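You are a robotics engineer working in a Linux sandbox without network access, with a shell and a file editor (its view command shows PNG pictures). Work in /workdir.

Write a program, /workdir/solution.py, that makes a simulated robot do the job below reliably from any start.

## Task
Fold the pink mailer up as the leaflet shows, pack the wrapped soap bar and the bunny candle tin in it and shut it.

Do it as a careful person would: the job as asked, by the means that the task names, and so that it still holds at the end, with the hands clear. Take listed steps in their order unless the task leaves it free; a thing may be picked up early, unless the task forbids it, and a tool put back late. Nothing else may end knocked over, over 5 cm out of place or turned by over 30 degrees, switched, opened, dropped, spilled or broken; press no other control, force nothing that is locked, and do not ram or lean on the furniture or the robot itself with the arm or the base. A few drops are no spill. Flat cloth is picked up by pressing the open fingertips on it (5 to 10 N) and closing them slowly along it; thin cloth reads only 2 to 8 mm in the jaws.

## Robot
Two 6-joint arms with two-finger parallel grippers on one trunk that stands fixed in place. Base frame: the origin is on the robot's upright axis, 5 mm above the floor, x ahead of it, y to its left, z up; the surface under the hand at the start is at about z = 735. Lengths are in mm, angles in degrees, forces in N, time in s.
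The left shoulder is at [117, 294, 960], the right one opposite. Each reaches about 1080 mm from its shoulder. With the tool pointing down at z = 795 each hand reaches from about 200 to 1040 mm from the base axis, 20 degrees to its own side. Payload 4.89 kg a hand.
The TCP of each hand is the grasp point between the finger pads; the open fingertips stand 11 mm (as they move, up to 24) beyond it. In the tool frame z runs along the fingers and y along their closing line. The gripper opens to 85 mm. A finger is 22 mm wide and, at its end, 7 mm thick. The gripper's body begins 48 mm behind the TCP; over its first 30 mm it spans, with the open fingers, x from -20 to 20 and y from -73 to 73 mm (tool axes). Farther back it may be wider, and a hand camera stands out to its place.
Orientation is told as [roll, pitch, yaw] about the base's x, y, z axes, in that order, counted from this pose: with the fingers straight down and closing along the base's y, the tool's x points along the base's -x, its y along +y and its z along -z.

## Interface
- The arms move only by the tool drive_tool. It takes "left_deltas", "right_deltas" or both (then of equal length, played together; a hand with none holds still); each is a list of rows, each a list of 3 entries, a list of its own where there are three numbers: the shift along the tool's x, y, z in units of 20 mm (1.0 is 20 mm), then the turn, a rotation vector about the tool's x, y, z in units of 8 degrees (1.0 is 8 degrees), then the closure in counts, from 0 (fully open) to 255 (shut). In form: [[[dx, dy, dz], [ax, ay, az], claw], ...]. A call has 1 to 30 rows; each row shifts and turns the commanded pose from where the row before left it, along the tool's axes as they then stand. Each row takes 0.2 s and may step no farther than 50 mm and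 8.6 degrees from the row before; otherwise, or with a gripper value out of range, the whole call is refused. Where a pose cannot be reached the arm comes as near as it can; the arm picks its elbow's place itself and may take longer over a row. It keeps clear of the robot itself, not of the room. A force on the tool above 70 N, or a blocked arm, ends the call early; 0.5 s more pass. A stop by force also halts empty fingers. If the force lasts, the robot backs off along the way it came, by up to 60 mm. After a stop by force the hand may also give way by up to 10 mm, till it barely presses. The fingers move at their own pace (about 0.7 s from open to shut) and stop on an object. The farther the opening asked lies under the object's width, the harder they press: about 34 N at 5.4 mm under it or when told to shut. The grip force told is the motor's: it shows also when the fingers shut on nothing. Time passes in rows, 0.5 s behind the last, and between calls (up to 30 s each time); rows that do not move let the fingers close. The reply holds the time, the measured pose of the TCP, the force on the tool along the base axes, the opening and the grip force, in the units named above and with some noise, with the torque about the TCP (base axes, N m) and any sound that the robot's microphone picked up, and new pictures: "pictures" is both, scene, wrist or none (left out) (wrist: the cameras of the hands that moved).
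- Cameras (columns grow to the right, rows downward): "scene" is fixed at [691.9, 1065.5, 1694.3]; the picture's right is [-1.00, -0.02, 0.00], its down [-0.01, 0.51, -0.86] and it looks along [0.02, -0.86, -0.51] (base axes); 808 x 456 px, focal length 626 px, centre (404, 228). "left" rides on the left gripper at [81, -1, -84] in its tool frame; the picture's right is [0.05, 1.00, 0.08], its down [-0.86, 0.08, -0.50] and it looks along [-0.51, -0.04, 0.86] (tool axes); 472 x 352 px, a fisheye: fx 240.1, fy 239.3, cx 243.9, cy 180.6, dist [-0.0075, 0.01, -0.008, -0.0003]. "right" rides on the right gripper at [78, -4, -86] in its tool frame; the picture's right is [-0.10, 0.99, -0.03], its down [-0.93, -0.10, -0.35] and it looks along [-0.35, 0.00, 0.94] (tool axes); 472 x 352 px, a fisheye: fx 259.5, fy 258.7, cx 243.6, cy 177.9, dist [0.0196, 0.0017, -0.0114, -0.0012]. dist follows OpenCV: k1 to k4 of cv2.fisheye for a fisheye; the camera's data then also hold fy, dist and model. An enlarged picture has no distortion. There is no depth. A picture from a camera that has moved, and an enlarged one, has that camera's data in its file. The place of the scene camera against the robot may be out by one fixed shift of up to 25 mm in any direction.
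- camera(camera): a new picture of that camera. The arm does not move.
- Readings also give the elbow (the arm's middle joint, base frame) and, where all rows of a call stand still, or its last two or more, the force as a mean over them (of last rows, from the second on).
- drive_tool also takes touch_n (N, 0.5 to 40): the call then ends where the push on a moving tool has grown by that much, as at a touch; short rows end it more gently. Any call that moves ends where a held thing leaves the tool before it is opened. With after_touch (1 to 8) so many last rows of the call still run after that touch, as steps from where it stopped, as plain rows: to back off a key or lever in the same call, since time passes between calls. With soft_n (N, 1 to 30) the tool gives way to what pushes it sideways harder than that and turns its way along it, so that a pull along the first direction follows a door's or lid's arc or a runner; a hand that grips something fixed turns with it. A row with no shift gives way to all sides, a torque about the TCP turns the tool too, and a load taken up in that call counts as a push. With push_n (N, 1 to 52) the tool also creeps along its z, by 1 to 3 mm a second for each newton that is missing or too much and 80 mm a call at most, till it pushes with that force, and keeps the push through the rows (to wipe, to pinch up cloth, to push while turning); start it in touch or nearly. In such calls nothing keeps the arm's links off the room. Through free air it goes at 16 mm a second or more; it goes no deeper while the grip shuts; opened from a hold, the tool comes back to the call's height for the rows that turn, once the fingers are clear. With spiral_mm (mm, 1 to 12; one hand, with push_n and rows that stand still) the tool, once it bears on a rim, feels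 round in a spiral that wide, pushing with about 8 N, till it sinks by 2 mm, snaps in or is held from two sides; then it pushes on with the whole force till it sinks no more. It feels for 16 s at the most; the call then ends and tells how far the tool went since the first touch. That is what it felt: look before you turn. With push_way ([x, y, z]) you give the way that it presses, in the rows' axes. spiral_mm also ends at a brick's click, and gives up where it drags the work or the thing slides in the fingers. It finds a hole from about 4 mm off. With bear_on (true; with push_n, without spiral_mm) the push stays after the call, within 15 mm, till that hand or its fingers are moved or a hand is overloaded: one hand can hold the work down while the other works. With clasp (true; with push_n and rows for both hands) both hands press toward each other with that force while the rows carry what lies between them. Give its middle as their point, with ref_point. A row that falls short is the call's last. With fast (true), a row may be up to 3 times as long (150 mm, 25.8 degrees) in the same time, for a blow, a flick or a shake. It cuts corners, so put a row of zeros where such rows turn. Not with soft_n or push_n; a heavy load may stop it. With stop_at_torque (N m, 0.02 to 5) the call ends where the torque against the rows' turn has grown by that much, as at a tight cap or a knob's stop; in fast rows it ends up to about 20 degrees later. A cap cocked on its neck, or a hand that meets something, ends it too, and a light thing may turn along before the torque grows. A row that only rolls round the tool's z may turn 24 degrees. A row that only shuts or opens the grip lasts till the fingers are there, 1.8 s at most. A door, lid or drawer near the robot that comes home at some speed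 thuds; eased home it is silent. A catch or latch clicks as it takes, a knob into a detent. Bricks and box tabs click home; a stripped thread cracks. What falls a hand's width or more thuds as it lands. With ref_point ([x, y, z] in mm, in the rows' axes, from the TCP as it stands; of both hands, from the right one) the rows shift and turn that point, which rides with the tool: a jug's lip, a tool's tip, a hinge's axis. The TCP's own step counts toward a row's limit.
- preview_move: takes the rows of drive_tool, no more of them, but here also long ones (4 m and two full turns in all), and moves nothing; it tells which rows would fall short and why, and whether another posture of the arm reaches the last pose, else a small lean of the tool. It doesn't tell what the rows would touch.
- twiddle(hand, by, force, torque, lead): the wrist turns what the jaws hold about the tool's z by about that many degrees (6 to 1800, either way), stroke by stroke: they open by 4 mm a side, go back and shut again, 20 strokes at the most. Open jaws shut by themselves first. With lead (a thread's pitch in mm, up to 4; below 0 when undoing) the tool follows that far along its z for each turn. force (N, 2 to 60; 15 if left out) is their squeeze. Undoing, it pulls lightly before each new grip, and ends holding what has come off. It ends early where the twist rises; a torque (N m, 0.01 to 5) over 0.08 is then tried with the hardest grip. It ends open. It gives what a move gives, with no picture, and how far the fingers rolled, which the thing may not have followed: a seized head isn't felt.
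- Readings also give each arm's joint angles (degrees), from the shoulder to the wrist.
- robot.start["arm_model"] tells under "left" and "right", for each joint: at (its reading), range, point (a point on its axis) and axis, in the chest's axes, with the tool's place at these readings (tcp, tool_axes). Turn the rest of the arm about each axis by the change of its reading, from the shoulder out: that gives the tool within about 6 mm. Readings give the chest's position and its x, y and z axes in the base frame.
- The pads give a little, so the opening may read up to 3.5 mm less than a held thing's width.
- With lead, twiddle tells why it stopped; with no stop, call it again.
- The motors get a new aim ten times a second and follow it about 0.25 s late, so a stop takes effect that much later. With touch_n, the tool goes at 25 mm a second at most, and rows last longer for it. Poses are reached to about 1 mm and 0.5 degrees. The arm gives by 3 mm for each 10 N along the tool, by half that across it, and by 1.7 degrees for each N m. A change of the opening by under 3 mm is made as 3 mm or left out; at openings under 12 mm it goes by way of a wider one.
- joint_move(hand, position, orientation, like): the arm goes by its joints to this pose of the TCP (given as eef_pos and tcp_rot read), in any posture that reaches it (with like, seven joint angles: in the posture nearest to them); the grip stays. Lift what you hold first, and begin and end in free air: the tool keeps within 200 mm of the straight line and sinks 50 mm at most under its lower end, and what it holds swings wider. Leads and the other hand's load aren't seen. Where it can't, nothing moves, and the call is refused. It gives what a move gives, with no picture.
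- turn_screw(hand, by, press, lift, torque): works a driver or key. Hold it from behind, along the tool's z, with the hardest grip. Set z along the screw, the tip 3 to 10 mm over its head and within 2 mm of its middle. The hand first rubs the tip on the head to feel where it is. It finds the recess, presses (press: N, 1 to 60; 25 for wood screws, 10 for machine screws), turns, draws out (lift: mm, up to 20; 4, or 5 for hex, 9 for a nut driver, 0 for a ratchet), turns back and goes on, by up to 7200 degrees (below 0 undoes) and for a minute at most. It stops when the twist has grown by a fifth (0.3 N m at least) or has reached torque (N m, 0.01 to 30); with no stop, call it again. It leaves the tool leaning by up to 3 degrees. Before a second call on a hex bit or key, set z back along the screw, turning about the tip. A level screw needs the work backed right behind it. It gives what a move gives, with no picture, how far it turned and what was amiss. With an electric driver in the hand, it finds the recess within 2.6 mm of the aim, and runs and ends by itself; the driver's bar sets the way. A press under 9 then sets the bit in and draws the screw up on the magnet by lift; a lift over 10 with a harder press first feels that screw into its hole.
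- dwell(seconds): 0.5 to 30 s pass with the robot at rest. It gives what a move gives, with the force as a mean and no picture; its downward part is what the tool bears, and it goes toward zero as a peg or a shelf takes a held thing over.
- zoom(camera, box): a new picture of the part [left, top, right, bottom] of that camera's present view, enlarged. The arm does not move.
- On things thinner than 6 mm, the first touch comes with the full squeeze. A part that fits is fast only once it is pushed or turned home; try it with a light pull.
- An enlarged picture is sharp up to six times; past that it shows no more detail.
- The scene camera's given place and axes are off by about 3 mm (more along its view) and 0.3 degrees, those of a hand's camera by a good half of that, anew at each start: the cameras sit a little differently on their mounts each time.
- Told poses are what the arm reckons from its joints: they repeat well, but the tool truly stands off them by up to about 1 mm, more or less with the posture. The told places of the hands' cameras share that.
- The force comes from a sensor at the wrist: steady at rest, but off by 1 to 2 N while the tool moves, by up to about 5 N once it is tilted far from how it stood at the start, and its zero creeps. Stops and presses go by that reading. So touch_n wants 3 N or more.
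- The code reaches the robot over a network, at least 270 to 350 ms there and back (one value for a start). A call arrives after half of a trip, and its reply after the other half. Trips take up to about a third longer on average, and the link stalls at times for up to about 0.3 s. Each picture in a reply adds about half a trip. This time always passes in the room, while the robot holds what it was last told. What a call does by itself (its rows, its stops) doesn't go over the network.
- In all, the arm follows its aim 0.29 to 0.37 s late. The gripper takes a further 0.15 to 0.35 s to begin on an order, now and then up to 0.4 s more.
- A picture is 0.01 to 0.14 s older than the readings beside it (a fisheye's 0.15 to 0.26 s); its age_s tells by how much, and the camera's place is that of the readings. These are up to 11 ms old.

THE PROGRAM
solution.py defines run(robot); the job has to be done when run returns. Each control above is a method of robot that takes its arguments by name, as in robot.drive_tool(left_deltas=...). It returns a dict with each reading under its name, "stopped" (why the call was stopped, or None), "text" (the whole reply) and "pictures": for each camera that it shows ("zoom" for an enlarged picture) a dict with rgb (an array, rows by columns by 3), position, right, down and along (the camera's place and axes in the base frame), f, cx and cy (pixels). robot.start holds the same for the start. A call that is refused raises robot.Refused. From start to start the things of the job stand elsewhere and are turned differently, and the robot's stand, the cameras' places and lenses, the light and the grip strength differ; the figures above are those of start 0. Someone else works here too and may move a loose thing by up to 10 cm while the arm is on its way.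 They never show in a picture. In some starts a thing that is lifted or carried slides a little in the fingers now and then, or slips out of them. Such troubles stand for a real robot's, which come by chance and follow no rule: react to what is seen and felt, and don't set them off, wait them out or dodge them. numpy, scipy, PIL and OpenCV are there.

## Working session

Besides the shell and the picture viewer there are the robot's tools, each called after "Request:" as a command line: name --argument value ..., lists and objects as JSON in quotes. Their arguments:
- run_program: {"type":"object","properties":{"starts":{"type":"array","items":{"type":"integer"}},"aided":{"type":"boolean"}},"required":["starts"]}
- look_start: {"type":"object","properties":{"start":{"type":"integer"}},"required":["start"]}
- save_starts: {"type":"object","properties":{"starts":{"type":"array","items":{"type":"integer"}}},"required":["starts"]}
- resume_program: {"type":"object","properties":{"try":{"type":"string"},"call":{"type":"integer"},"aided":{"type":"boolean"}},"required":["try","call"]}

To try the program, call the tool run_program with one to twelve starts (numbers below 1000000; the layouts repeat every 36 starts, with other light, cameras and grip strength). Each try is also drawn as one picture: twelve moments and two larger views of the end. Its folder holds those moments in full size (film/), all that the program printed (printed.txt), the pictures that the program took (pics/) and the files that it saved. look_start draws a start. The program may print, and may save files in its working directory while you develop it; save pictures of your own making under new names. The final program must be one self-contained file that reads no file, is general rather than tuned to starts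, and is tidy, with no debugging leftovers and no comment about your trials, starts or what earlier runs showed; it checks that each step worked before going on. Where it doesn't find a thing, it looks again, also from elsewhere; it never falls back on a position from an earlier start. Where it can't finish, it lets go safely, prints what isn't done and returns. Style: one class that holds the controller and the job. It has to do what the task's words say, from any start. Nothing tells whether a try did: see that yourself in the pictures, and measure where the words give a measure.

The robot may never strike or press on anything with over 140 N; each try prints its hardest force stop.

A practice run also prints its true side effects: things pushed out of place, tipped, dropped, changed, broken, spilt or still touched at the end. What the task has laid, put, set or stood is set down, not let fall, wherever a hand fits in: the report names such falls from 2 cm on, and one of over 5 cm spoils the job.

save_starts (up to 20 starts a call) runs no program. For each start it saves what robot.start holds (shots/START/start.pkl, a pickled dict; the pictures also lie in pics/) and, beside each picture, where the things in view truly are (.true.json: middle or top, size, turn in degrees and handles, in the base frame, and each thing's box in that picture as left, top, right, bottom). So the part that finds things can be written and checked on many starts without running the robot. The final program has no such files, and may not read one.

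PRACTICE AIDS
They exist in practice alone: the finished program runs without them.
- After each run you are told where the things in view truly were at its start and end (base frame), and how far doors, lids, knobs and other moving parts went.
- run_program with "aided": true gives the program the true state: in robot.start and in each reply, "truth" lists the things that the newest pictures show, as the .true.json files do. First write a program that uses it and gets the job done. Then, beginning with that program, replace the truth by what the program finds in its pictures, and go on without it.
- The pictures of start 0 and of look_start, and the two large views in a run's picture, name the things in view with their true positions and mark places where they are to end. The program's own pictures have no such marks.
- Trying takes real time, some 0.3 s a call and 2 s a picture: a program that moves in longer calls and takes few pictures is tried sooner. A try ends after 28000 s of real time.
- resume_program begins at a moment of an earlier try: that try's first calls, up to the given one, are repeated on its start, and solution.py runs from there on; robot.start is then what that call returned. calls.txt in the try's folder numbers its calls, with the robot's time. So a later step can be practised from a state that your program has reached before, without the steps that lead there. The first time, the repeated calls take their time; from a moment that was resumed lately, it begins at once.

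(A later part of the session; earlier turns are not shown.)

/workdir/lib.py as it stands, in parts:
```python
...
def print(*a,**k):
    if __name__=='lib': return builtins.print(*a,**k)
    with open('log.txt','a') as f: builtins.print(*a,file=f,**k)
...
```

```bash
cd /workdir && cat prim.py && cat model.py
```

```text
UP=V(0,0,1)
XF=(-11,0,24)
def press(d,g,tip,R,off,f=40,high=90):
    tip=V(*tip); h=H[g>0]
    d.mv(g,[(tip+UP*high,R,255),tip+UP*6],R,off,say=0)
    d.mv(g,[tip-UP*0.42*f],R,off,step=6,say=0)
    F=d.B.T@d.F(h); d.nudge(h,(F[0]*0.35,F[1]*0.35,0 if DRY else -0.45*(f-F[2])))
def lift(d,g,hinge,out,L,R,a1=36,a2=60,XF=XF):
    hinge=V(*hinge,0); out=V(*out,0); p=hinge+out*(L+7)
    for attempt in range(4):
        d.mv(g,[(p+UP*35,R,255),p+UP*5,p+UP,p-UP*3.5],R,XF,say=0); z0=d.tp(g,XF)[2]
        d.mv(g,[hinge+out*(L-5)+UP*(z0-3)],R,XF,step=4)
        t=d.tp(g,XF); e=(t-hinge)@out; print('edge',round(e,1),round(z0,1),round(t[2]-z0,1))
        at=lambda a,i,dz=0:hinge+UP*(z0+dz)+(e-i)*(out*cd(a)+UP*sd(a))
        d.mv(g,[at(a,np.interp(a,(0,8,a1),(5,8.5,9)),np.interp(a,(0,8),(-2,0))) for a in (1.5,3,5,7,9,12,15,*np.linspace(19,a1,5))],R,XF)
        N=(d.tp(g,XF)-at(a1,9))@(out*cd(a1)+UP*sd(a1))
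        break
        print('LIFT FAILED')
    else: raise Exception('lift')
    a0=0.6*(a1-12); h=e*sd(a0)-1
    d.mv(g,[at(a1-8,7),at(a0+6,3),at(a0+2,-4),hinge+out*(e+3)+UP*(z0+1)]+[at(a,np.interp(a,(20,45),(5,1)),-h) for a in np.linspace(a0+1,a2,9)],R,XF)
def face(hinge,out,a,r):
    out=V(*out,0); return V(*hinge,1.4)+r*(out*cd(a)+UP*sd(a))+1.4*(out*sd(a)-UP*cd(a))
def fwp(a,dy=0,dz=0): return V(0,-51.5+dy,1.4+dz)+34*V(0,-cd(a),sd(a)),Rx(90-a)@lean(0,0)
TIP=np.array([(sx*x,sy*y,z) for sx in(-1,1) for sy in(-1,1) for x,y,z in [(11,6.3,24),(7.5,12,18)]],float)
def tilt(tx,ty,az): return rot((-ty,tx,1e-9),np.hypot(tx,ty))@lean(az,0)
EARS={1:[(-30,38,18,35),(0,40,12,35),(30,38,0,25),(60,28,-10,0),(90,16,-16,-30),(120,8,-18,-50),(150,4,-22,-70),(175,2,-25,-85)],
      0:[(-30,-5,-24,-110),(0,4,-22,-110),(30,18,-24,-120),(60,27,-17,-135),(90,20,-9,-145),(120,12,-5,-135),(150,7,-3,-115),(175,2,-2,-95)]}
def earpose(back,a,r=37):
    g=-1 if back else 1; T=np.array(EARS[back],float)
    R=tilt(*[np.interp(a,T[:,0],T[:,k]) for k in (1,2,3)])
    u=V(cd(a),g*sd(a),0); n=V(-sd(a),g*cd(a),0); P=(TIP-V(0,0,24))@R.T
    s=P@n; w=np.exp((s-s.max())/2.5); c=w@P/w.sum()
    return V(89.9,-g*51.5,7-P[:,2].min())+u*(r-c@u)-n*(s.max()+1.4),R
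def arc(r,a,x=0): return V(x,51.5+r*cd(a),1.4+r*sd(a))
def ears(d,g):
    for back in (1,0):
        d.call('camera',camera='scene'); d.frame()
        p,R=earpose(back,-30); q=p+V(12,14 if back else -14,0)
        d.mv(g,[V(200,60,100),q+V(25,0,30),q] if back else [V(150,-20,85),q+V(0,0,75),q],R)
        d.mv(g,[earpose(back,a) for a in range(-30,46,15)])
        d.mv(g,[earpose(back,a) for a in range(60,91,15)])
        d.mv(g,[earpose(back,a) for a in (105,120,135,150,160)],still=8)
        p,R=earpose(back,130)
        d.mv(g,[earpose(back,145),(p,R),(p+V(4,-12*back,62),R)])
FR=lean(-90,0)
HB=tilt(4.6,-17,-48)
def holdbase(d,g): press(d,g,(37,19,2.8-((TIP-V(0,0,24))@HB.T)[:,2].min()),HB,(0,0,24),45)
def upright(d,g):
    R=tilt(20,-5,-90)
    fw=lambda a:touch(face((70,-51.5),(0,-1),a,52),V(0,sd(a),cd(a)),R)
    d.mv(g,[fw(60)+V(80,0,60),fw(60)],R,Z); d.mv(g,[fw(95),fw(70)],R,Z,step=6)
    Q=tilt(20,0,-90); bw=lambda a:touch(face((60,51.5),(0,1),a,148),V(0,-1,0),Q)
    d.mv(g,[(fw(70)+V(90,0,30),R),(V(190,-20,200),Q),(bw(70)+V(110,0,30),Q),(bw(70),Q)],R,Z)
    d.mv(g,[bw(98),bw(75)],Q,Z,step=10)
    d.mv(g,[bw(70)+V(120,0,20),((235,-21,140),lean(0,0))],Q,Z)
def touch(P,n,R,w=0,side=(-1,1)):
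    tz=tipz(w); Q=np.array([(sx*x,sy*(w/2+y),tz-z) for sx in(-1,1) for sy in side for x,y,z in [(11,0,0),(11,6.3,0),(7.5,12,6)]])@R.T
    s=Q@n; k=np.exp((s-s.max())/1.5); c=k@Q/k.sum()
    return P-c-n*(s.max()-c@n)
def inner(f,wt,th,r,y=0):
    n=V(-sd(th),0,cd(th))
    return V(93.2,y,1.4)+63.1*V(cd(f),0,sd(f))+6.9*V(cd(f+wt),0,sd(f+wt))+r*V(cd(th),0,sd(th))-1.4*n,n
Z=(0,0,0)
def raise_side(d,g):
    R=lean(0,0)
    lift(d,g,(161,-21),(1,0),63,R,a1=42,a2=66)
    two=lambda f,b,r:(inner(f,12,f+b,r,-21)[0],Ry(f/5)@R)
    d.mv(g,[two(f,np.interp(f,(20,90),(65,50)),np.interp(f,(20,90),(48,22))) for f in range(20,91,10)],R,XF,step=8)
def straddle(th,r,t,f=6,az=-90):
    R=Rx(f*-az/90)@Ry(t)@lean(az,0); I,n=inner(90,np.interp(th,(235,270),(12,60)),th,r,-21*(1+az/90)+(f-6)*0.55)
    w=max(0,(95-I[0])/cd(t)*np.interp(th,(140,175),(0,1)))
    return touch(I,n,R,w,(-1,1) if w==0 else (-np.sign(R[0,1]),)),R,cl(w)
ROLL=[(155,23,20,8),(170,26,20,10),(185,29,18,13),(200,31,15,16),(215,34,12,20),(230,38,9,24),(245,44,5,28),(256,49,2,32)]
def seat(z,w): return (V(90,25,z-50.4),Rx(35)@FR,cl(w))
def side(d,g):
    raise_side(d,g)
    d.mv(g,[straddle(140,21,19,6,az) for az in (-15,-30,-45,-60,-75,-90)],off=Z)
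    d.mv(g,[straddle(*k) for k in ROLL],off=Z,step=4,still=1)
    d.mv(g,[seat(73,14)],step=3,still=2)
    n=d.clicks
    for z,w in ((72,9),(52,9),(46,4),(72,4),(72,9),(46,9)):
        d.mv(g,[seat(z,w)],step=3,still=4)
        if d.clicks>n or DRY: break
    else: raise Exception('no click')
    d.mv(g,[seat(48,9)],step=3,still=2)
def pack(d,g,name,X,yaw):
    t=d.truth[name]; B,O=d.B,d.O; w=t['size'][1]; z=t['size'][2]-11; R=Rx(12)@FR; off=(0,0,tipz(w))
    d.B=Rz(yaw); d.O=V(*t['centre'][:2],O[2])
    d.mv(g,[((0,0,130),R,cl(w+22)),(0,0,z)],R,off); d.mv(g,[((0,0,z),R,cl(w-6))],R,off,still=4); d.mv(g,[(0,0,100)],R,off)
    d.B,d.O=B,O
    d.mv(g,[(230,90,100),(220,-30,100),(X,-10,95),(X,0,80)],R,off); d.mv(g,[(X,0,z+2)],R,off,step=10)
    d.mv(g,[((X,0,z+2),R,cl(w+6))],R,off,still=3); d.mv(g,[(X,0,70),(X,-15,90)],R,off)
WING=np.array([(-20,20,8),(0,20,5),(45,26,5),(90,30,-15),(120,20,-32),(170,3,-38)],float)
def wingpose(a):
    R=tilt(*[np.interp(a,WING[:,0],WING[:,k]) for k in (1,2)],-90); u=V(cd(a),-sd(a),0); n=V(-sd(a),-cd(a),0)
    return touch(V(82,np.interp(a,(-20,0,60,120,160),(55,46,44,54,60)),112)+42*u-1.4*n,n,R),R
def holdtop(d,g): press(d,g,(99,-22,64),tilt(20,-5,0),(0,0,24),35,high=40)
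def lidp(y,z,x=20): return V(x,49-y,64.4+z)
def tuckpose(phi,beta,b,w=53):
    R=lean(0,0); t=phi+beta; n=V(0,-cd(t),-sd(t))
    return touch(lidp(99.5*sd(phi)+b*sd(t),99.5*cd(phi)+b*cd(t))-1.4*n,n,R,w,(-np.sign(R[1,1]),)),R,cl(w)
TUCK=[(6,36,46),(9,50,45),(12,65,44),(15,80,42),(18,95,39),(22,105,37),(30,112,36),(40,113,35),(50,113,35)]
def lidpose(y,z,w=53): return lidp(y+w/2,z+tipz(w)),lean(0,0),cl(w)
def tent(y,z,t,w=50):
    R=Rx(t)@lean(0,0); return lidp(y-1.2,z)-R@V(0,-np.sign(R[1,1])*w/2,tipz(w)),R,cl(w)
from lib import *
def mir(P): return [(-x,y) for x,y in P[::-1]]
def sym(P): return P+mir(P)
EAR=[(89.9,54.8),(133.5,54.8),(137.4,58.7),(137.4,96.5),(112.5,111),(89.9,112.5)]
PAN={'base':(None,None,None,sym([(93.2,-51.5),(93.2,51.5)])),
 'fw':('base',(0,-51.5),(-1,0),sym([(0,-103.8),(5.2,-105.2),(9.1,-109),(10.5,-114.3),(90.6,-114.3),(90.6,-51.5)])),
 'bw':('base',(0,51.5),(1,0),sym([(90.6,51.5),(90.6,114.5)])),
 'l':('bw',(0,114.5),(1,0),sym([(82.6,114.5),(82.6,214)])),
 'tf':('l',(0,214),(1,0),sym([(77.5,214),(77.5,249),(75.8,257.2),(71,264.4),(64,269.1),(55.5,270.8)]))}
for k,s in (('r',1),('l',-1)):
    f=(lambda P:P) if s>0 else mir
    PAN[k+'fe']=('fw',(s*89.9,0),(0,-s),f([(x,-y) for x,y in EAR[::-1]]))
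    PAN[k+'be']=('bw',(s*89.9,0),(0,-s),f(EAR))
    PAN[k+'ow']=('base',(s*93.2,0),(0,-s),f([(93.2,-53),(156.3,-53),(156.3,53),(93.2,53)]))
    PAN[k+'wt']=(k+'ow',(s*156.3,0),(0,-s),f([(156.3,-48.8),(163.2,-48.5),(163.2,48.5),(156.3,48.8)]))
    PAN[k+'iw']=(k+'wt',(s*163.2,0),(0,-s),f([(163.2,-48.5),(224,-45.7),(224,-9.5),(227,-8),(227,8),(224,9.5),(224,45.7),(163.2,48.5)]))
    PAN[k+'lw']=('l',(s*82,0),(0,-s),f([(82,117.3),(91,118.3),(100,122),(109,128),(118,136),(127,147),(136,159.3),(136,188.5),(82,207.7)]))
def frames(A):
    F={}
    for n,(par,piv,ax,_) in PAN.items():
        if par is None: F[n]=(np.eye(3),V(0,0,1.4)); continue
        R,t=F[par]; Q=rot((*ax,0),A.get(n,0)); p=V(*piv,0); F[n]=(R@Q,t+R@(p-Q@p))
    return F
def pdist(P,poly):
    a=np.array(poly,float); b=np.roll(a,-1,0); q=P[:,None,:2]-a; e=b-a
    t=np.clip((q*e).sum(-1)/((e*e).sum(-1)+1e-9),0,1); d=np.linalg.norm(q-t[...,None]*e,axis=-1).min(1)
    c=((a[:,1]>P[:,None,1])!=(b[:,1]>P[:,None,1]))&(q[...,0]<e[:,0]*q[...,1]/(e[:,1]+1e-12))
    d[c.sum(1)%2==1]=0
    return np.hypot(d,P[:,2])-1.4
def tipz(w): return -33+np.sqrt(57.2**2-(w/2-5.5)**2)
def prism(poly,hx,step=3):
    out=[]; poly=np.array(poly,float)
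    hx=np.broadcast_to(hx,len(poly))
    for i in range(len(poly)):
        j=(i+1)%len(poly); a,b=poly[i],poly[j]
        for t in np.linspace(0,1,int(np.linalg.norm(a-b)/step)+2)[:-1]:
            h=hx[i]+(hx[j]-hx[i])*t
            for x in np.linspace(-h,h,int(2*h/step)+2): out.append((x,*(a+(b-a)*t)))
    return np.array(out)
import functools
@functools.lru_cache(None)
def hand(w):
    t=tipz(w); y=w/2; G={}
    two=lambda P:np.vstack([P,P*V(1,-1,1)])
    G['pad']=two(prism([(y,t),(y+6.3,t),(y+6.3,t-37.5),(y,t-37.5)],11,2.5))
    G['fol']=two(prism([(y+7,t-6),(y+12,t-6),(y+13.5,t-11),(y+30.5,t-49),(y+28,t-57),(y+2,t-49)],[7.5,7.5,7.5,13.5,13.5,13.5]))
    c=V(np.interp(w,[0,42,85],[56,59,62]),np.interp(w,[0,42,85],[-65,-76,-87]))
    G['link']=two(np.vstack([prism([(y+31,t-50),c+V(6,2),c+V(3,-6),(35,-90)],12,4),prism([(y+2,t-60),(y+13,t-60),(19,-80),(7,-80)],19,4)]))
    cyl=np.array([(40*cd(a),40*sd(a),z) for a in range(0,360,8) for z in range(-240,-99,5)])
    G['body']=np.vstack([prism([(-22,-48),(22,-48),(42,-82),(38,-100),(-38,-100),(-42,-82)],15,4),cyl])
    G['box']=prism([(-55,-122),(-55,-83),(-30,-83),(-30,-122)],20,4)[:,[1,0,2]]
    G['cam']=prism([(63,-93),(86,-82),(98,-107),(75,-118),(38,-128),(38,-117)],15,4)[:,[1,0,2]]
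    return G
def clear(p,R,w,A,lim=6):
    """p,R in box frame; lists (part,panel,dist) nearer than lim"""
    out=[]; F=frames(A)
    for g,P in hand(int(round(w))).items():
        P=P@R.T+p
        if P[:,2].min()<lim and g!='pad': out.append((g,'table',round(P[:,2].min(),1)))
        for n,(Q,t) in F.items():
            L=(P-t)@Q; L=L[np.abs(L[:,2])<lim+1.4]
            if len(L):
                d=pdist(L,PAN[n][3]).min()
                if d<lim: out.append((g,n,round(d,1)))
    return ' '.join(f'{g}/{n}:{d}' for g,n,d in out)
def handgap(a,b):
    from scipy.spatial import cKDTree
    P=[np.vstack(list(hand(int(w)).values()))[::3]@R.T+p for p,R,w in (a,b)]
    return cKDTree(P[0]).query(P[1])[0].min()
```

```bash
cd /workdir && for f in e9 e10 e11 e13 e14 e15; do echo "#### $f"; cat $f.py; done; cat mk L L2
```

```text
#### e9
def run(robot):
    d=Dev(robot); d.frame()
    d.go(right=(V(600,-200,1000),R0,255),pictures='scene',say=0)
    press(d,-1,(15,90,2.8),lean(0,35),(11,0,24),45)
    lift(d,1,(22,-51.5),(0,-1),62.8,FR)
    fw=lambda a,r=55:face((22,-51.5),(0,-1),a,r)
    d.mv(1,[fw(a) for a in range(80,151,10)]+[fw(157)],FR,XF)
    d.call('dwell',seconds=6)
    d.mv(1,[fw(a) for a in range(140,69,-14)]+[(22,-75,95)],FR,XF); d.nudge('left',(0,0,25),say=0)
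    d.go(left=d.S(-1,(200,60,150),lean(0,35)),right=d.S(1,*fwp(90,0,50),c=cl(45)))
    d.mv(1,[fwp(90),(*fwp(90),255)])
    d.mv(1,[fwp(82,dz=40)],step=10)
    d.B=Rz(-85); d.O[:2]=(555,70)
    d.mv(1,[fwp(82,dz=40),fwp(90)],step=15,astep=4)
    d.mv(1,[(*fwp(90),cl(50))],still=3); d.mv(1,[fwp(90,dz=70),((100,0,130),lean(0,0),255)],pictures='scene'); d.frame()
    g=-1
    press(d,-g,(0,-12,2.8),Ry(30)@FR,(0,-6,24),45)
    d.mark('placed')
    R=FR
    d.mv(g,[((100,200,100),lean(-45,0)),((0,278,60),R)])
    lift(d,g,(0,214),(0,1),56.8,R,a2=64,XF=(11,0,24))
    d.mv(g,[(0,255,30),(0,275,25),(0,275,50)],R,(11,0,24))
    R=lean(0,50,180); E=(11,0,24)
    d.mv(g,[(90,252,55),(88,252,19),(62,252,19)],R,E); d.shot('ledge',(-60,230,20),80)
    d.mv(g,[arc(201,a,62) for a in (8,12,16,21,27)],R,E)
    d.mv(g,[arc(200,a,58) for a in range(34,105,7)],R,E)
    d.mv(g,[arc(200,a,58) for a in range(94,43,-10)],R,E)
    d.mv(-g,[(0,-12,30),(30,-5,90)],Ry(30)@FR,say=0)
    press(d,-g,(172,0,2.8),lean(0,30),(11,0,24),40)
    d.mv(g,[arc(200,a,58) for a in range(54,145,10)],R,E)
    R=lean(0,10,180); E=(0,0,24); bw=lambda a:face((20,51.5),(0,1),a,54)+V(0,6,2)
    d.mv(g,[bw(a) for a in (130,138,145,151,157)],R,E)
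    d.call('dwell',seconds=6)
    d.mv(g,[bw(140),arc(190,135,40),arc(195,100,50),arc(200,72,60),((200,130,150),lean(90,10)),((200,130,150),lean(20,25))],R,E,pictures='scene')
    d.mark('walls')
    ears(d,g)
    d.mv(-g,[(172,0,30),(185,0,100)],lean(0,30),say=0)
    press(d,g,(150,0,2.8),lean(0,30),(11,0,24),40)
    d.call('camera',camera='scene')
    ears(d,-g)
    d.mv(-g,[((235,-21,90),lean(0,0))]); d.mv(g,[(150,0,30),(150,0,90)],lean(0,30),pictures='scene'); d.shot('ears',(0,0,60),150)
    holdbase(d,g)
    d.mark('ears')
    raise_side(d,-g); d.shot('side',(0,0,60),150)
    d.mark('raised')
#### e10
def run(robot):
    d=Dev(robot); d.restore(); g=-1
    d.nudge('right',(0,0,-7))
    R=FR
    d.mv(g,[((100,200,100),lean(-45,0)),((0,278,60),R)])
    lift(d,g,(0,214),(0,1),56.8,R,a2=76,XF=(11,0,24))
    d.mv(g,[(0,245,36),(0,275,30),(0,275,50)],R,(11,0,24))
    R=lean(0,50,180); E=(11,0,24)
    d.call('camera',camera='scene'); d.frame(); d.mv(g,[(92,252,55),(90,252,18.5),(70,252,18.5),(62,252,19)],R,E); d.shot('ledge',(-60,230,20),80)
    d.mv(g,[arc(201,a,62) for a in (8,12,16,21,27)],R,E)
    d.mv(g,[arc(200,a,58) for a in range(34,105,7)],R,E)
    d.mv(g,[arc(200,a,58) for a in range(94,43,-10)],R,E)
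    d.mv(-g,[(0,-12,30),(30,-5,90)],Ry(30)@FR,say=0)
    press(d,-g,(172,0,2.8),lean(0,30),(11,0,24),40)
    d.mv(g,[arc(200,a,58) for a in range(54,145,10)],R,E)
    R=lean(0,10,180); E=(0,0,24); bw=lambda a:face((20,51.5),(0,1),a,54)+V(0,6,2)
    d.mv(g,[bw(a) for a in (130,138,145,151,157)],R,E)
    d.call('dwell',seconds=6)
    d.mv(g,[bw(140),arc(190,135,40),arc(195,100,50),arc(200,72,60),((200,130,150),lean(-90,0)),((200,130,150),lean(0,25))],R,E,pictures='scene')
    d.mark('walls')
    ears(d,g)
    d.mv(-g,[(172,0,30),(185,0,100)],lean(0,30),say=0)
    press(d,g,(150,0,2.8),lean(0,30),(11,0,24),40)
    d.call('camera',camera='scene')
    ears(d,-g)
    d.mv(-g,[((235,-21,90),lean(0,0))]); d.mv(g,[(150,0,30),(150,0,90)],lean(0,30),pictures='scene'); d.shot('ears',(0,0,60),150)
    holdbase(d,g)
    d.mark('ears')
    raise_side(d,-g); d.shot('side',(0,0,60),150)
    d.mark('raised')
#### e11
def run(robot):
    d=Dev(robot); d.restore(); g=-1
    ears(d,g)
    d.mv(-g,[(172,0,30),(185,0,100)],lean(0,30),say=0)
    press(d,g,(150,0,2.8),lean(0,30),(11,0,24),40)
    ears(d,-g)
    d.mv(-g,[((235,-21,90),lean(0,0))]); d.mv(g,[(150,0,30),(150,0,90)],lean(0,30),pictures='scene'); d.shot('ears',(0,0,60),150); d.frame()
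    holdbase(d,g)
    d.mark('ears')
    raise_side(d,-g); d.shot('side',(0,0,60),150)
    d.mark('raised')
#### e13
def run(robot):
    d=Dev(robot); d.restore(); g=1
    d.nudge('left',(0,0,30)); d.mv(-1,[(42,12,30)],HB); holdbase(d,-1); upright(d,g); raise_side(d,g)
    d.mv(g,[straddle(140,21,19,6,az) for az in (-15,-30,-45,-60,-75,-90)],off=Z); d.mark('up')
    d.mv(g,[straddle(*k) for k in ROLL],off=Z,step=4,still=1)
    d.mark('rolled')
    d.mv(g,[seat(73,14)],step=3,still=2)
    for z in (66,60,54,48):
        r=d.mv(g,[seat(z,14)],step=2)
    d.mv(g,[seat(48,9)],step=3,still=3)
    d.mv(g,[seat(43,9)],step=3,still=3)
    d.shot('down',(80,0,50),80)
    d.mv(g,[seat(66,9),seat(66,20)],still=3)
    d.mv(g,[seat(130,20)],still=3)
    d.shot('rel',(80,0,50),80); d.mark('side1')
#### e14
def run(robot):
    d=Dev(robot); d.restore(); d.cmd['left']=d.pose('left'); d.call('camera',camera='scene'); d.frame()
    d.mv(1,[seat(130,20),seat(60,20)],step=10); d.mv(1,[seat(60,5)],still=3)
    d.nudge('left',(0,0,90)); d.mv(-1,[((235,-21,140),lean(0,0))])
    side(d,-1)
    for g in (1,-1): d.mv(g,[seat(68,9),seat(68,26)],still=3); d.mv(g,[seat(150,26),((250,-30,130),FR),((250,120,130),FR)])
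    d.call('camera',camera='scene'); d.frame(); d.mark('sides')
    pack(d,-1,'bunny candle tin',18,-85)
    R=Rx(12)@FR
    d.mv(-1,[((-28,-10,90),R,255),(-28,0,70),(-28,0,8)],R); d.mv(-1,[(46-26.5-13,0,8)],R,step=5); d.mv(-1,[(0,0,10),(0,0,70),(0,-20,100),(220,-30,110)],R)
    pack(d,1,'wrapped soap bar',23,-132+90)
    d.mv(1,[(220,-30,120)],R); d.shot('packed'); d.frame(); d.mark('packed')
    for g in (1,-1):
        holdtop(d,-g); p,R=wingpose(-20)
        d.mv(g,[(V(220,-20,170),R,255),p+V(70,0,30),p],R,Z)
        d.mv(g,[wingpose(a) for a in range(0,61,15)],R,Z)
        d.mv(g,[wingpose(a) for a in range(75,121,15)],R,Z)
        d.mv(g,[wingpose(a) for a in (135,150,158)],R,Z,still=15)
        p,R=wingpose(110); d.mv(g,[wingpose(140),wingpose(125),p+V(0,-30,0),V(200,-40,170)],R,Z)
        d.mv(-g,[(105,-22,100),(200,-30,130)],tilt(20,-5,0))
    d.shot('wings',(0,0,80)); d.frame(); holdtop(d,-1); d.mark('wings'); g=1
    p,R,c=tuckpose(-8,25,46)
    d.mv(g,[(V(200,60,280),R,c),p+V(0,0,30),p],R,Z)
    for k in TUCK: d.mv(g,[tuckpose(*k)],R,Z,step=5)
    d.shot('tent',(0,0,80))
    for k in [(35.5,31),(40,24),(48,21),(62,17),(76,8),(80,1.4),(80,-4)]: d.mv(g,[lidpose(*k)],R,Z,step=3)
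    d.mv(g,[lidpose(80,80),V(250,-30,200)],R,Z); d.mv(-g,[(105,-22,100),(200,-30,130)],tilt(20,-5,0)); d.shot('end',(0,0,50))
#### e15
def run(robot):
    d=Dev(robot); d.restore(); g=1; d.nudge('left',(1.5,0,-2))
    p,R,c=tuckpose(-8,25,46,50)
    d.mv(g,[(V(200,60,280),R,c),p+V(0,0,30),p],R,Z)
    d.mv(g,[tuckpose(*k,50) for k in TUCK[:7]],R,Z,step=5)
    for k in [(80,50,5),(86,32,10),(88,18,15),(88,10,15),(88,5,15),(100,14,5),(112,15,0),(126,7,0),(130,0,0),(130,-6,0),(130,-12,0)]:
        d.mv(g,[tent(*k)],R,Z,step=3)
        assert d.F('right')[2]<35
    d.mv(g,[tent(130,80,0),V(250,-30,200)],R,Z); d.mv(-g,[(105,-22,100),(200,-30,130)],tilt(20,-5,0)); d.shot('end',(0,0,50))
    d.call('dwell',seconds=10); d.angles()
#!/bin/bash
cd /workdir; cat lib.py prim.py $1 > solution.py
[ -n "$2" ] && python3 -c "print('STATE=',open('$2','rb').read())" >> solution.py
python3 -m py_compile solution.py
python3 dry.py
#!/bin/bash
d=$(ls -d /workdir/runs/* | tail -1); ln -sfn $d /workdir/last; cat $d/log.txt | cut -c1-${1:-330}; tail -5 $d/printed.txt
#!/bin/bash
cd /workdir; ./L | sed 's/ [lr][bf]e=[0-9.]*//g; s/ r\(iw\|ow\|wt\)=[0-9.]*//g; s/; the commanded pose is now the measured one//' | awk '/MARK sides/{f=1} {if(f||'${1:-0}') gsub(/ l(iw|ow|wt)=[0-9.]*/,""); print}' | tr -s ' '; date
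```

View /workdir/start0/pics/000_scene.png

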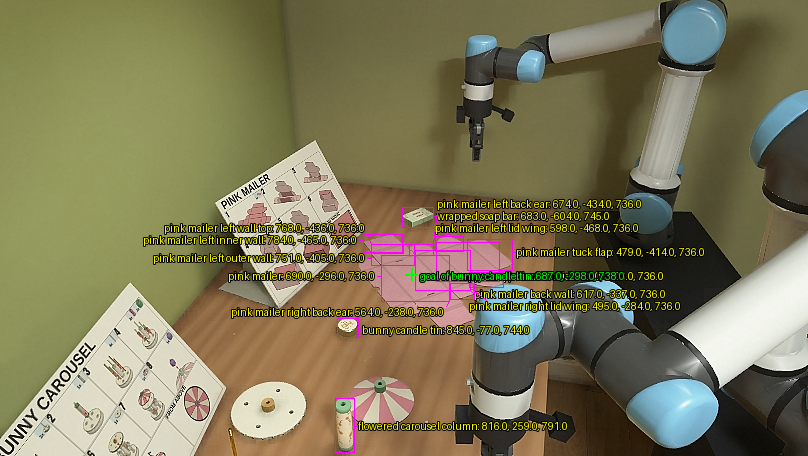

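```bash
cd /workdir && cat top.py dry.py mont.py; ls shots/0/pics; cat shots/0/pics/*scene*.true.json | python3 -c "
import json,sys
d=json.load(sys.stdin)
for t in (d if isinstance(d,list) else d['things']): print(t)
" | cut -c1-330; ls runs/031*
```

```text
from rect import *
import sys,json,glob
def truth(s):
    T={}
    for f in glob.glob(f'shots/{s}/pics/*.true.json'):
        for t in json.load(open(f))['things']: T[t['name']]=t
    return T
def top(pic,z,k=0.25,xr=(100,1500),yr=(-1000,800)):
    y,x=np.meshgrid(np.arange(yr[1],yr[0],-1/k),np.arange(xr[1],xr[0],-1/k))
    P=np.stack([x,y,0*x+z],-1); q=proj(pic,P).astype(np.float32)
    q[(P-pic['position'])@pic['along']<10]=-9
    return cv2.remap(pic['rgb'][:,:,::-1],q[...,0],q[...,1],cv2.INTER_LINEAR)
if __name__=='__main__':
    ims=[]
    for s in map(int,sys.argv[1:]):
        S=pickle.load(open(f'shots/{s}/start.pkl','rb')); z=truth(s)['pink mailer']['foot_top_z'][0]
        im=top(S['pictures']['scene'],z)
        for x in range(200,1500,200): cv2.line(im,(0,(1500-x)//4),(999,(1500-x)//4),(0,160,0)); cv2.putText(im,str(x),(0,(1500-x)//4),0,.35,(0,255,255))
        for y in range(-800,800,200): cv2.line(im,((800-y)//4,0),((800-y)//4,999),(0,160,0)); cv2.putText(im,str(y),((800-y)//4,345),0,.35,(0,255,255))
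        cv2.putText(im,str(s),(400,20),0,.7,(0,255,255),2); ims.append(im)
    cv2.imwrite('v/a.png',np.vstack([np.hstack(ims[i:i+4]) for i in range(0,len(ims),4)]))
import runpy,pickle,json,os,sys,numpy as np
from scipy.spatial.transform import Rotation as Rot
R0=np.diag([-1.,1,-1])
class R:
    class Refused(Exception): pass
    def __init__(s):
        s.start=pickle.load(open('shots/4/start.pkl','rb')); s.start['truth']=json.load(open('shots/4/pics/000_scene.true.json'))['things']
        s.start['truth'][0].update(centre=[555,70,732],yaw=-85); s.st=dict(s.start); s.st['pictures']['zoom']=s.st['pictures']['scene']; s.st['stopped']=None
    def drive_tool(s,**k):
        for h in ('left','right'):
            if h+'_deltas' in k:
                p=np.array(s.st[h+'_eef_pos']); Q=Rot.from_euler('xyz',s.st[h+'_tcp_rot'],degrees=True).as_matrix()@R0; n=len(k[h+'_deltas']); assert n<=30
                for d,a,c in k[h+'_deltas']:
                    assert 0<=c<=255
                    p=p+Q@d*20; Q=Q@Rot.from_rotvec(np.radians(a)*8).as_matrix(); s.st[h+'_opening']=85*(1-c/255)
                s.st[h+'_eef_pos']=p; s.st[h+'_tcp_rot']=Rot.from_matrix(Q@R0).as_euler('xyz',degrees=True)
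        s.st['time']+=n*.2+.85
        return dict(s.st)
    def __getattr__(s,n): return lambda **k:dict(s.st)
r=R(); os.makedirs('/tmp/dry',exist_ok=True); os.chdir('/tmp/dry'); open('log.txt','w')
runpy.run_path('/workdir/solution.py')['run'](r); print('dry ok',r.st['time']); os.system('grep WARN log.txt|head -20')
import sys,cv2,numpy as np,glob
# mont.py out cols width files...
out,cols,w=sys.argv[1],int(sys.argv[2]),int(sys.argv[3]); ims=[]
for f in sys.argv[4:]:
    im=cv2.imread(f); im=cv2.resize(im,(w,int(im.shape[0]*w/im.shape[1])),interpolation=cv2.INTER_AREA)
    cv2.putText(im,f.split('/')[-1][:-4],(4,16),0,0.55,(0,0,0),3);cv2.putText(im,f.split('/')[-1][:-4],(4,16),0,0.55,(0,255,255),1); ims.append(im)
while len(ims)%cols: ims.append(np.zeros((1,w,3),np.uint8))
rows=[]
for i in range(0,len(ims),cols):
    h=max(m.shape[0] for m in ims[i:i+cols]); rows.append(np.hstack([np.pad(m,((0,h-m.shape[0]),(0,0),(0,0))) for m in ims[i:i+cols]]))
cv2.imwrite(out,np.vstack(rows))
000_left.json
000_left.png
000_left.true.json
000_right.json
000_right.png
000_right.true.json
000_scene.json
000_scene.png
000_scene.true.json
{'name': 'pink mailer', 'centre': [690.0, -296.0, 736.0], 'size': [186.0, 103.0, 3.0], 'yaw': 119.0, 'tilt': 0, 'foot_top_z': [735.0, 738.0], 'box': [381, 255, 449, 301]}
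{'name': 'wrapped soap bar', 'centre': [683.0, -604.0, 745.0], 'size': [85.0, 53.0, 20.0], 'yaw': 40.0, 'tilt': 0, 'foot_top_z': [735.0, 755.0], 'box': [402, 207, 433, 227]}
{'name': 'pink mailer inside', 'top': [687.0, -298.0, 738.0], 'size': [142.0, 76.0], 'yaw': 119.0}
{'name': 'bunny candle tin', 'centre': [845.0, -77.0, 744.0], 'size': [49.0, 49.0, 19.0], 'yaw': 120.0, 'tilt': 0, 'foot_top_z': [735.0, 754.0], 'box': [337, 318, 358, 337]}
{'name': 'pink mailer left lid wing', 'centre': [598.0, -468.0, 736.0], 'handles': [[600.0, -493.0, 736.0]], 'moves': 'turns', 'axis': [-0.87, -0.49, 0.0], 'pivot': [588.0, -447.0, 736.0], 'now': 0.0, 'shut_open': [90.0, 0.0], 'box': [435, 236, 463, 251]}
{'name': 'pink mailer tuck flap', 'centre': [479.0, -414.0, 736.0], 'handles': [[461.0, -424.0, 736.0]], 'moves': 'turns', 'axis': [-0.49, 0.87, 0.0], 'pivot': [503.0, -401.0, 736.0], 'now': -0.0, 'shut_open': [90.0, 0.0], 'box': [467, 239, 512, 270]}
{'name': 'pink mailer lid', 'centre': [546.0, -376.0, 736.0], 'moves': 'turns', 'axis': [-0.49, 0.87, 0.0], 'pivot': [590.0, -352.0, 736.0], 'now': -0.0, 'shut_open': [90.0, 0.0], 'box': [436, 242, 499, 281]}
{'name': 'pink mailer left back ear', 'centre': [674.0, -434.0, 736.0], 'handles': [[685.0, -447.0, 736.0]], 'moves': 'turns', 'axis': [-0.87, -0.49, 0.0], 'pivot': [661.0, -415.0, 736.0], 'now': 0.0, 'shut_open': [90.0, 0.0], 'box': [409, 244, 433, 255]}
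{'name': 'pink mailer back wall', 'centre': [617.0, -337.0, 736.0], 'moves': 'turns', 'axis': [-0.49, 0.87, 0.0], 'pivot': [645.0, -321.0, 736.0], 'now': -0.0, 'shut_open': [90.0, 0.0], 'box': [415, 250, 470, 290]}
{'name': 'pink mailer right lid wing', 'centre': [495.0, -284.0, 736.0], 'handles': [[476.0, -269.0, 736.0]], 'moves': 'turns', 'axis': [0.87, 0.49, 0.0], 'pivot': [508.0, -304.0, 736.0], 'now': 0.0, 'shut_open': [90.0, 0.0], 'box': [469, 272, 503, 287]}
{'name': 'brown carousel bunny', 'centre': [859.0, 564.0, 759.0], 'size': [56.0, 17.0, 48.0], 'yaw': -112.0, 'tilt': 0, 'foot_top_z': [735.0, 782.0]}
{'name': 'pink mailer left outer wall', 'centre': [751.0, -405.0, 736.0], 'moves': 'turns', 'axis': [-0.87, -0.49, 0.0], 'pivot': [735.0, -378.0, 736.0], 'now': -0.0, 'shut_open': [90.0, 0.0], 'box': [371, 244, 414, 265]}
{'name': 'pink mailer left wall top', 'centre': [768.0, -436.0, 736.0], 'moves': 'turns', 'axis': [-0.87, -0.49, 0.0], 'pivot': [766.0, -433.0, 736.0], 'now': -0.0, 'shut_open': [90.0, 0.0], 'box': [371, 244, 403, 253]}
{'name': 'pink mailer left inner wall', 'centre': [784.0, -465.0, 736.0], 'handles': [[796.0, -486.0, 736.0]], 'moves': 'turns', 'axis': [-0.87, -0.49, 0.0], 'pivot': [770.0, -439.0, 736.0], 'now': -0.0, 'shut_open': [90.0, 0.0], 'box': [363, 234, 402, 252]}
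{'name': 'pink mailer right back ear', 'centre': [564.0, -238.0, 736.0], 'handles': [[559.0, -221.0, 736.0]], 'moves': 'turns', 'axis': [0.87, 0.49, 0.0], 'pivot': [573.0, -258.0, 736.0], 'now': 0.0, 'shut_open': [90.0, 0.0], 'box': [450, 283, 474, 299]}
{'name': 'flowered carousel column', 'centre': [816.0, 259.0, 791.0], 'size': [30.0, 30.0, 112.0], 'yaw': -68.0, 'tilt': 0, 'foot_top_z': [735.0, 847.0], 'box': [335, 398, 354, 452]}
calls.txt
end.pkl
end.png
film
film.png
log.txt
pics
printed.txt
solution.py
```

```bash
cd /workdir && cat rect.py && python3 top.py 0 1 2 3 4 5 6 7 8 9 10 11 12 13 14 15
```

```text
from lib import *
proj=lambda c,P:Dev.project(None,c,P)
def rect(pic,O,U,W,ur,wr,k,grid=10):
    u,w=np.meshgrid(np.arange(ur[0],ur[1],1/k),np.arange(wr[1],wr[0],-1/k))
    q=proj(pic,O+u[...,None]*U+w[...,None]*W).astype(np.float32)
    im=cv2.remap(pic['rgb'][:,:,::-1],q[...,0],q[...,1],cv2.INTER_CUBIC)
    if grid:
        g=im.copy()
        for a in range(ur[0],ur[1],grid):
            x=int((a-ur[0])*k); cv2.line(g,(x,0),(x,9999),(0,255,0),1)
            if a%(2*grid)==0: cv2.putText(im,str(a),(x-8,12),0,0.4,(0,255,255),1);cv2.putText(g,str(a),(x-8,12),0,0.4,(0,255,255),1)
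        for a in range(wr[0],wr[1],grid):
            y=int((wr[1]-a)*k); cv2.line(g,(0,y),(9999,y),(0,255,0),1)
            if a%(2*grid)==0: cv2.putText(im,str(a),(0,y+4),0,0.4,(0,255,255),1);cv2.putText(g,str(a),(0,y+4),0,0.4,(0,255,255),1)
        im=cv2.addWeighted(im,0.8,g,0.2,0)
    return im
if __name__=='__main__':
    ims=[]
    for n,ax in (('g0',1),('g128',1),('g255',1),('s255',0)):
        pic,P,_=pickle.load(open(f'runs/004_start4/{n}.pkl','rb')); p,R=P['left']
        pic['rgb']=(255*(pic['rgb']/255.)**0.6).astype(np.uint8)
        ims.append(rect(pic,p,R[:,2],R[:,ax],(-160,40),(-80,80) if ax else (-60,100),4))
    cv2.imwrite('v/a.png',np.vstack([np.hstack(ims[:2]),np.hstack(ims[2:])]))
```

View /workdir/v/a.png

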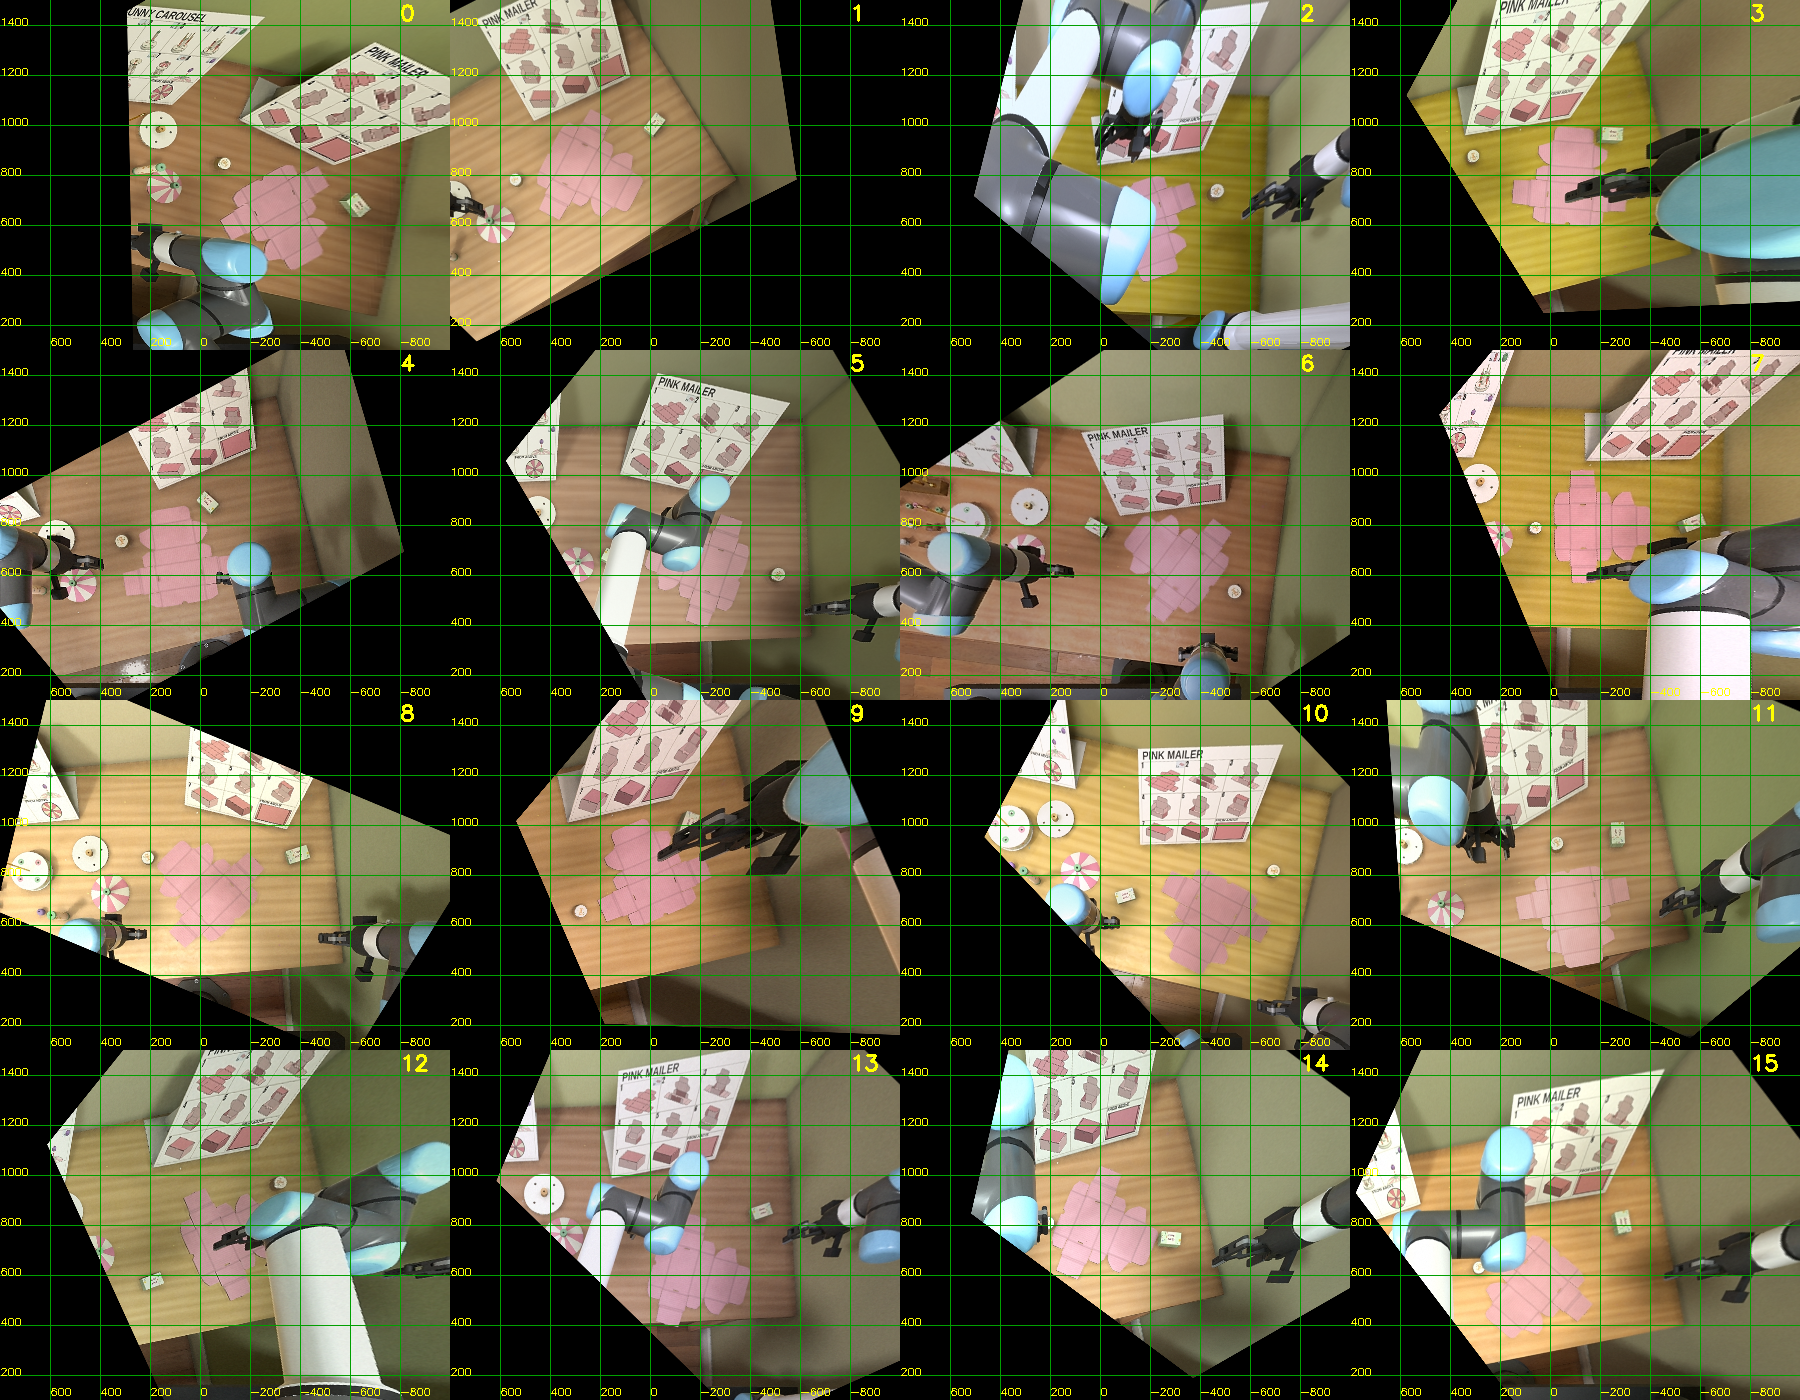

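```bash
cd /workdir && python3 top.py 16 17 18 19 20 21 22 23 24 25 26 27 28 29 30 31 32 33 34 35
```

```text
(no output)
```

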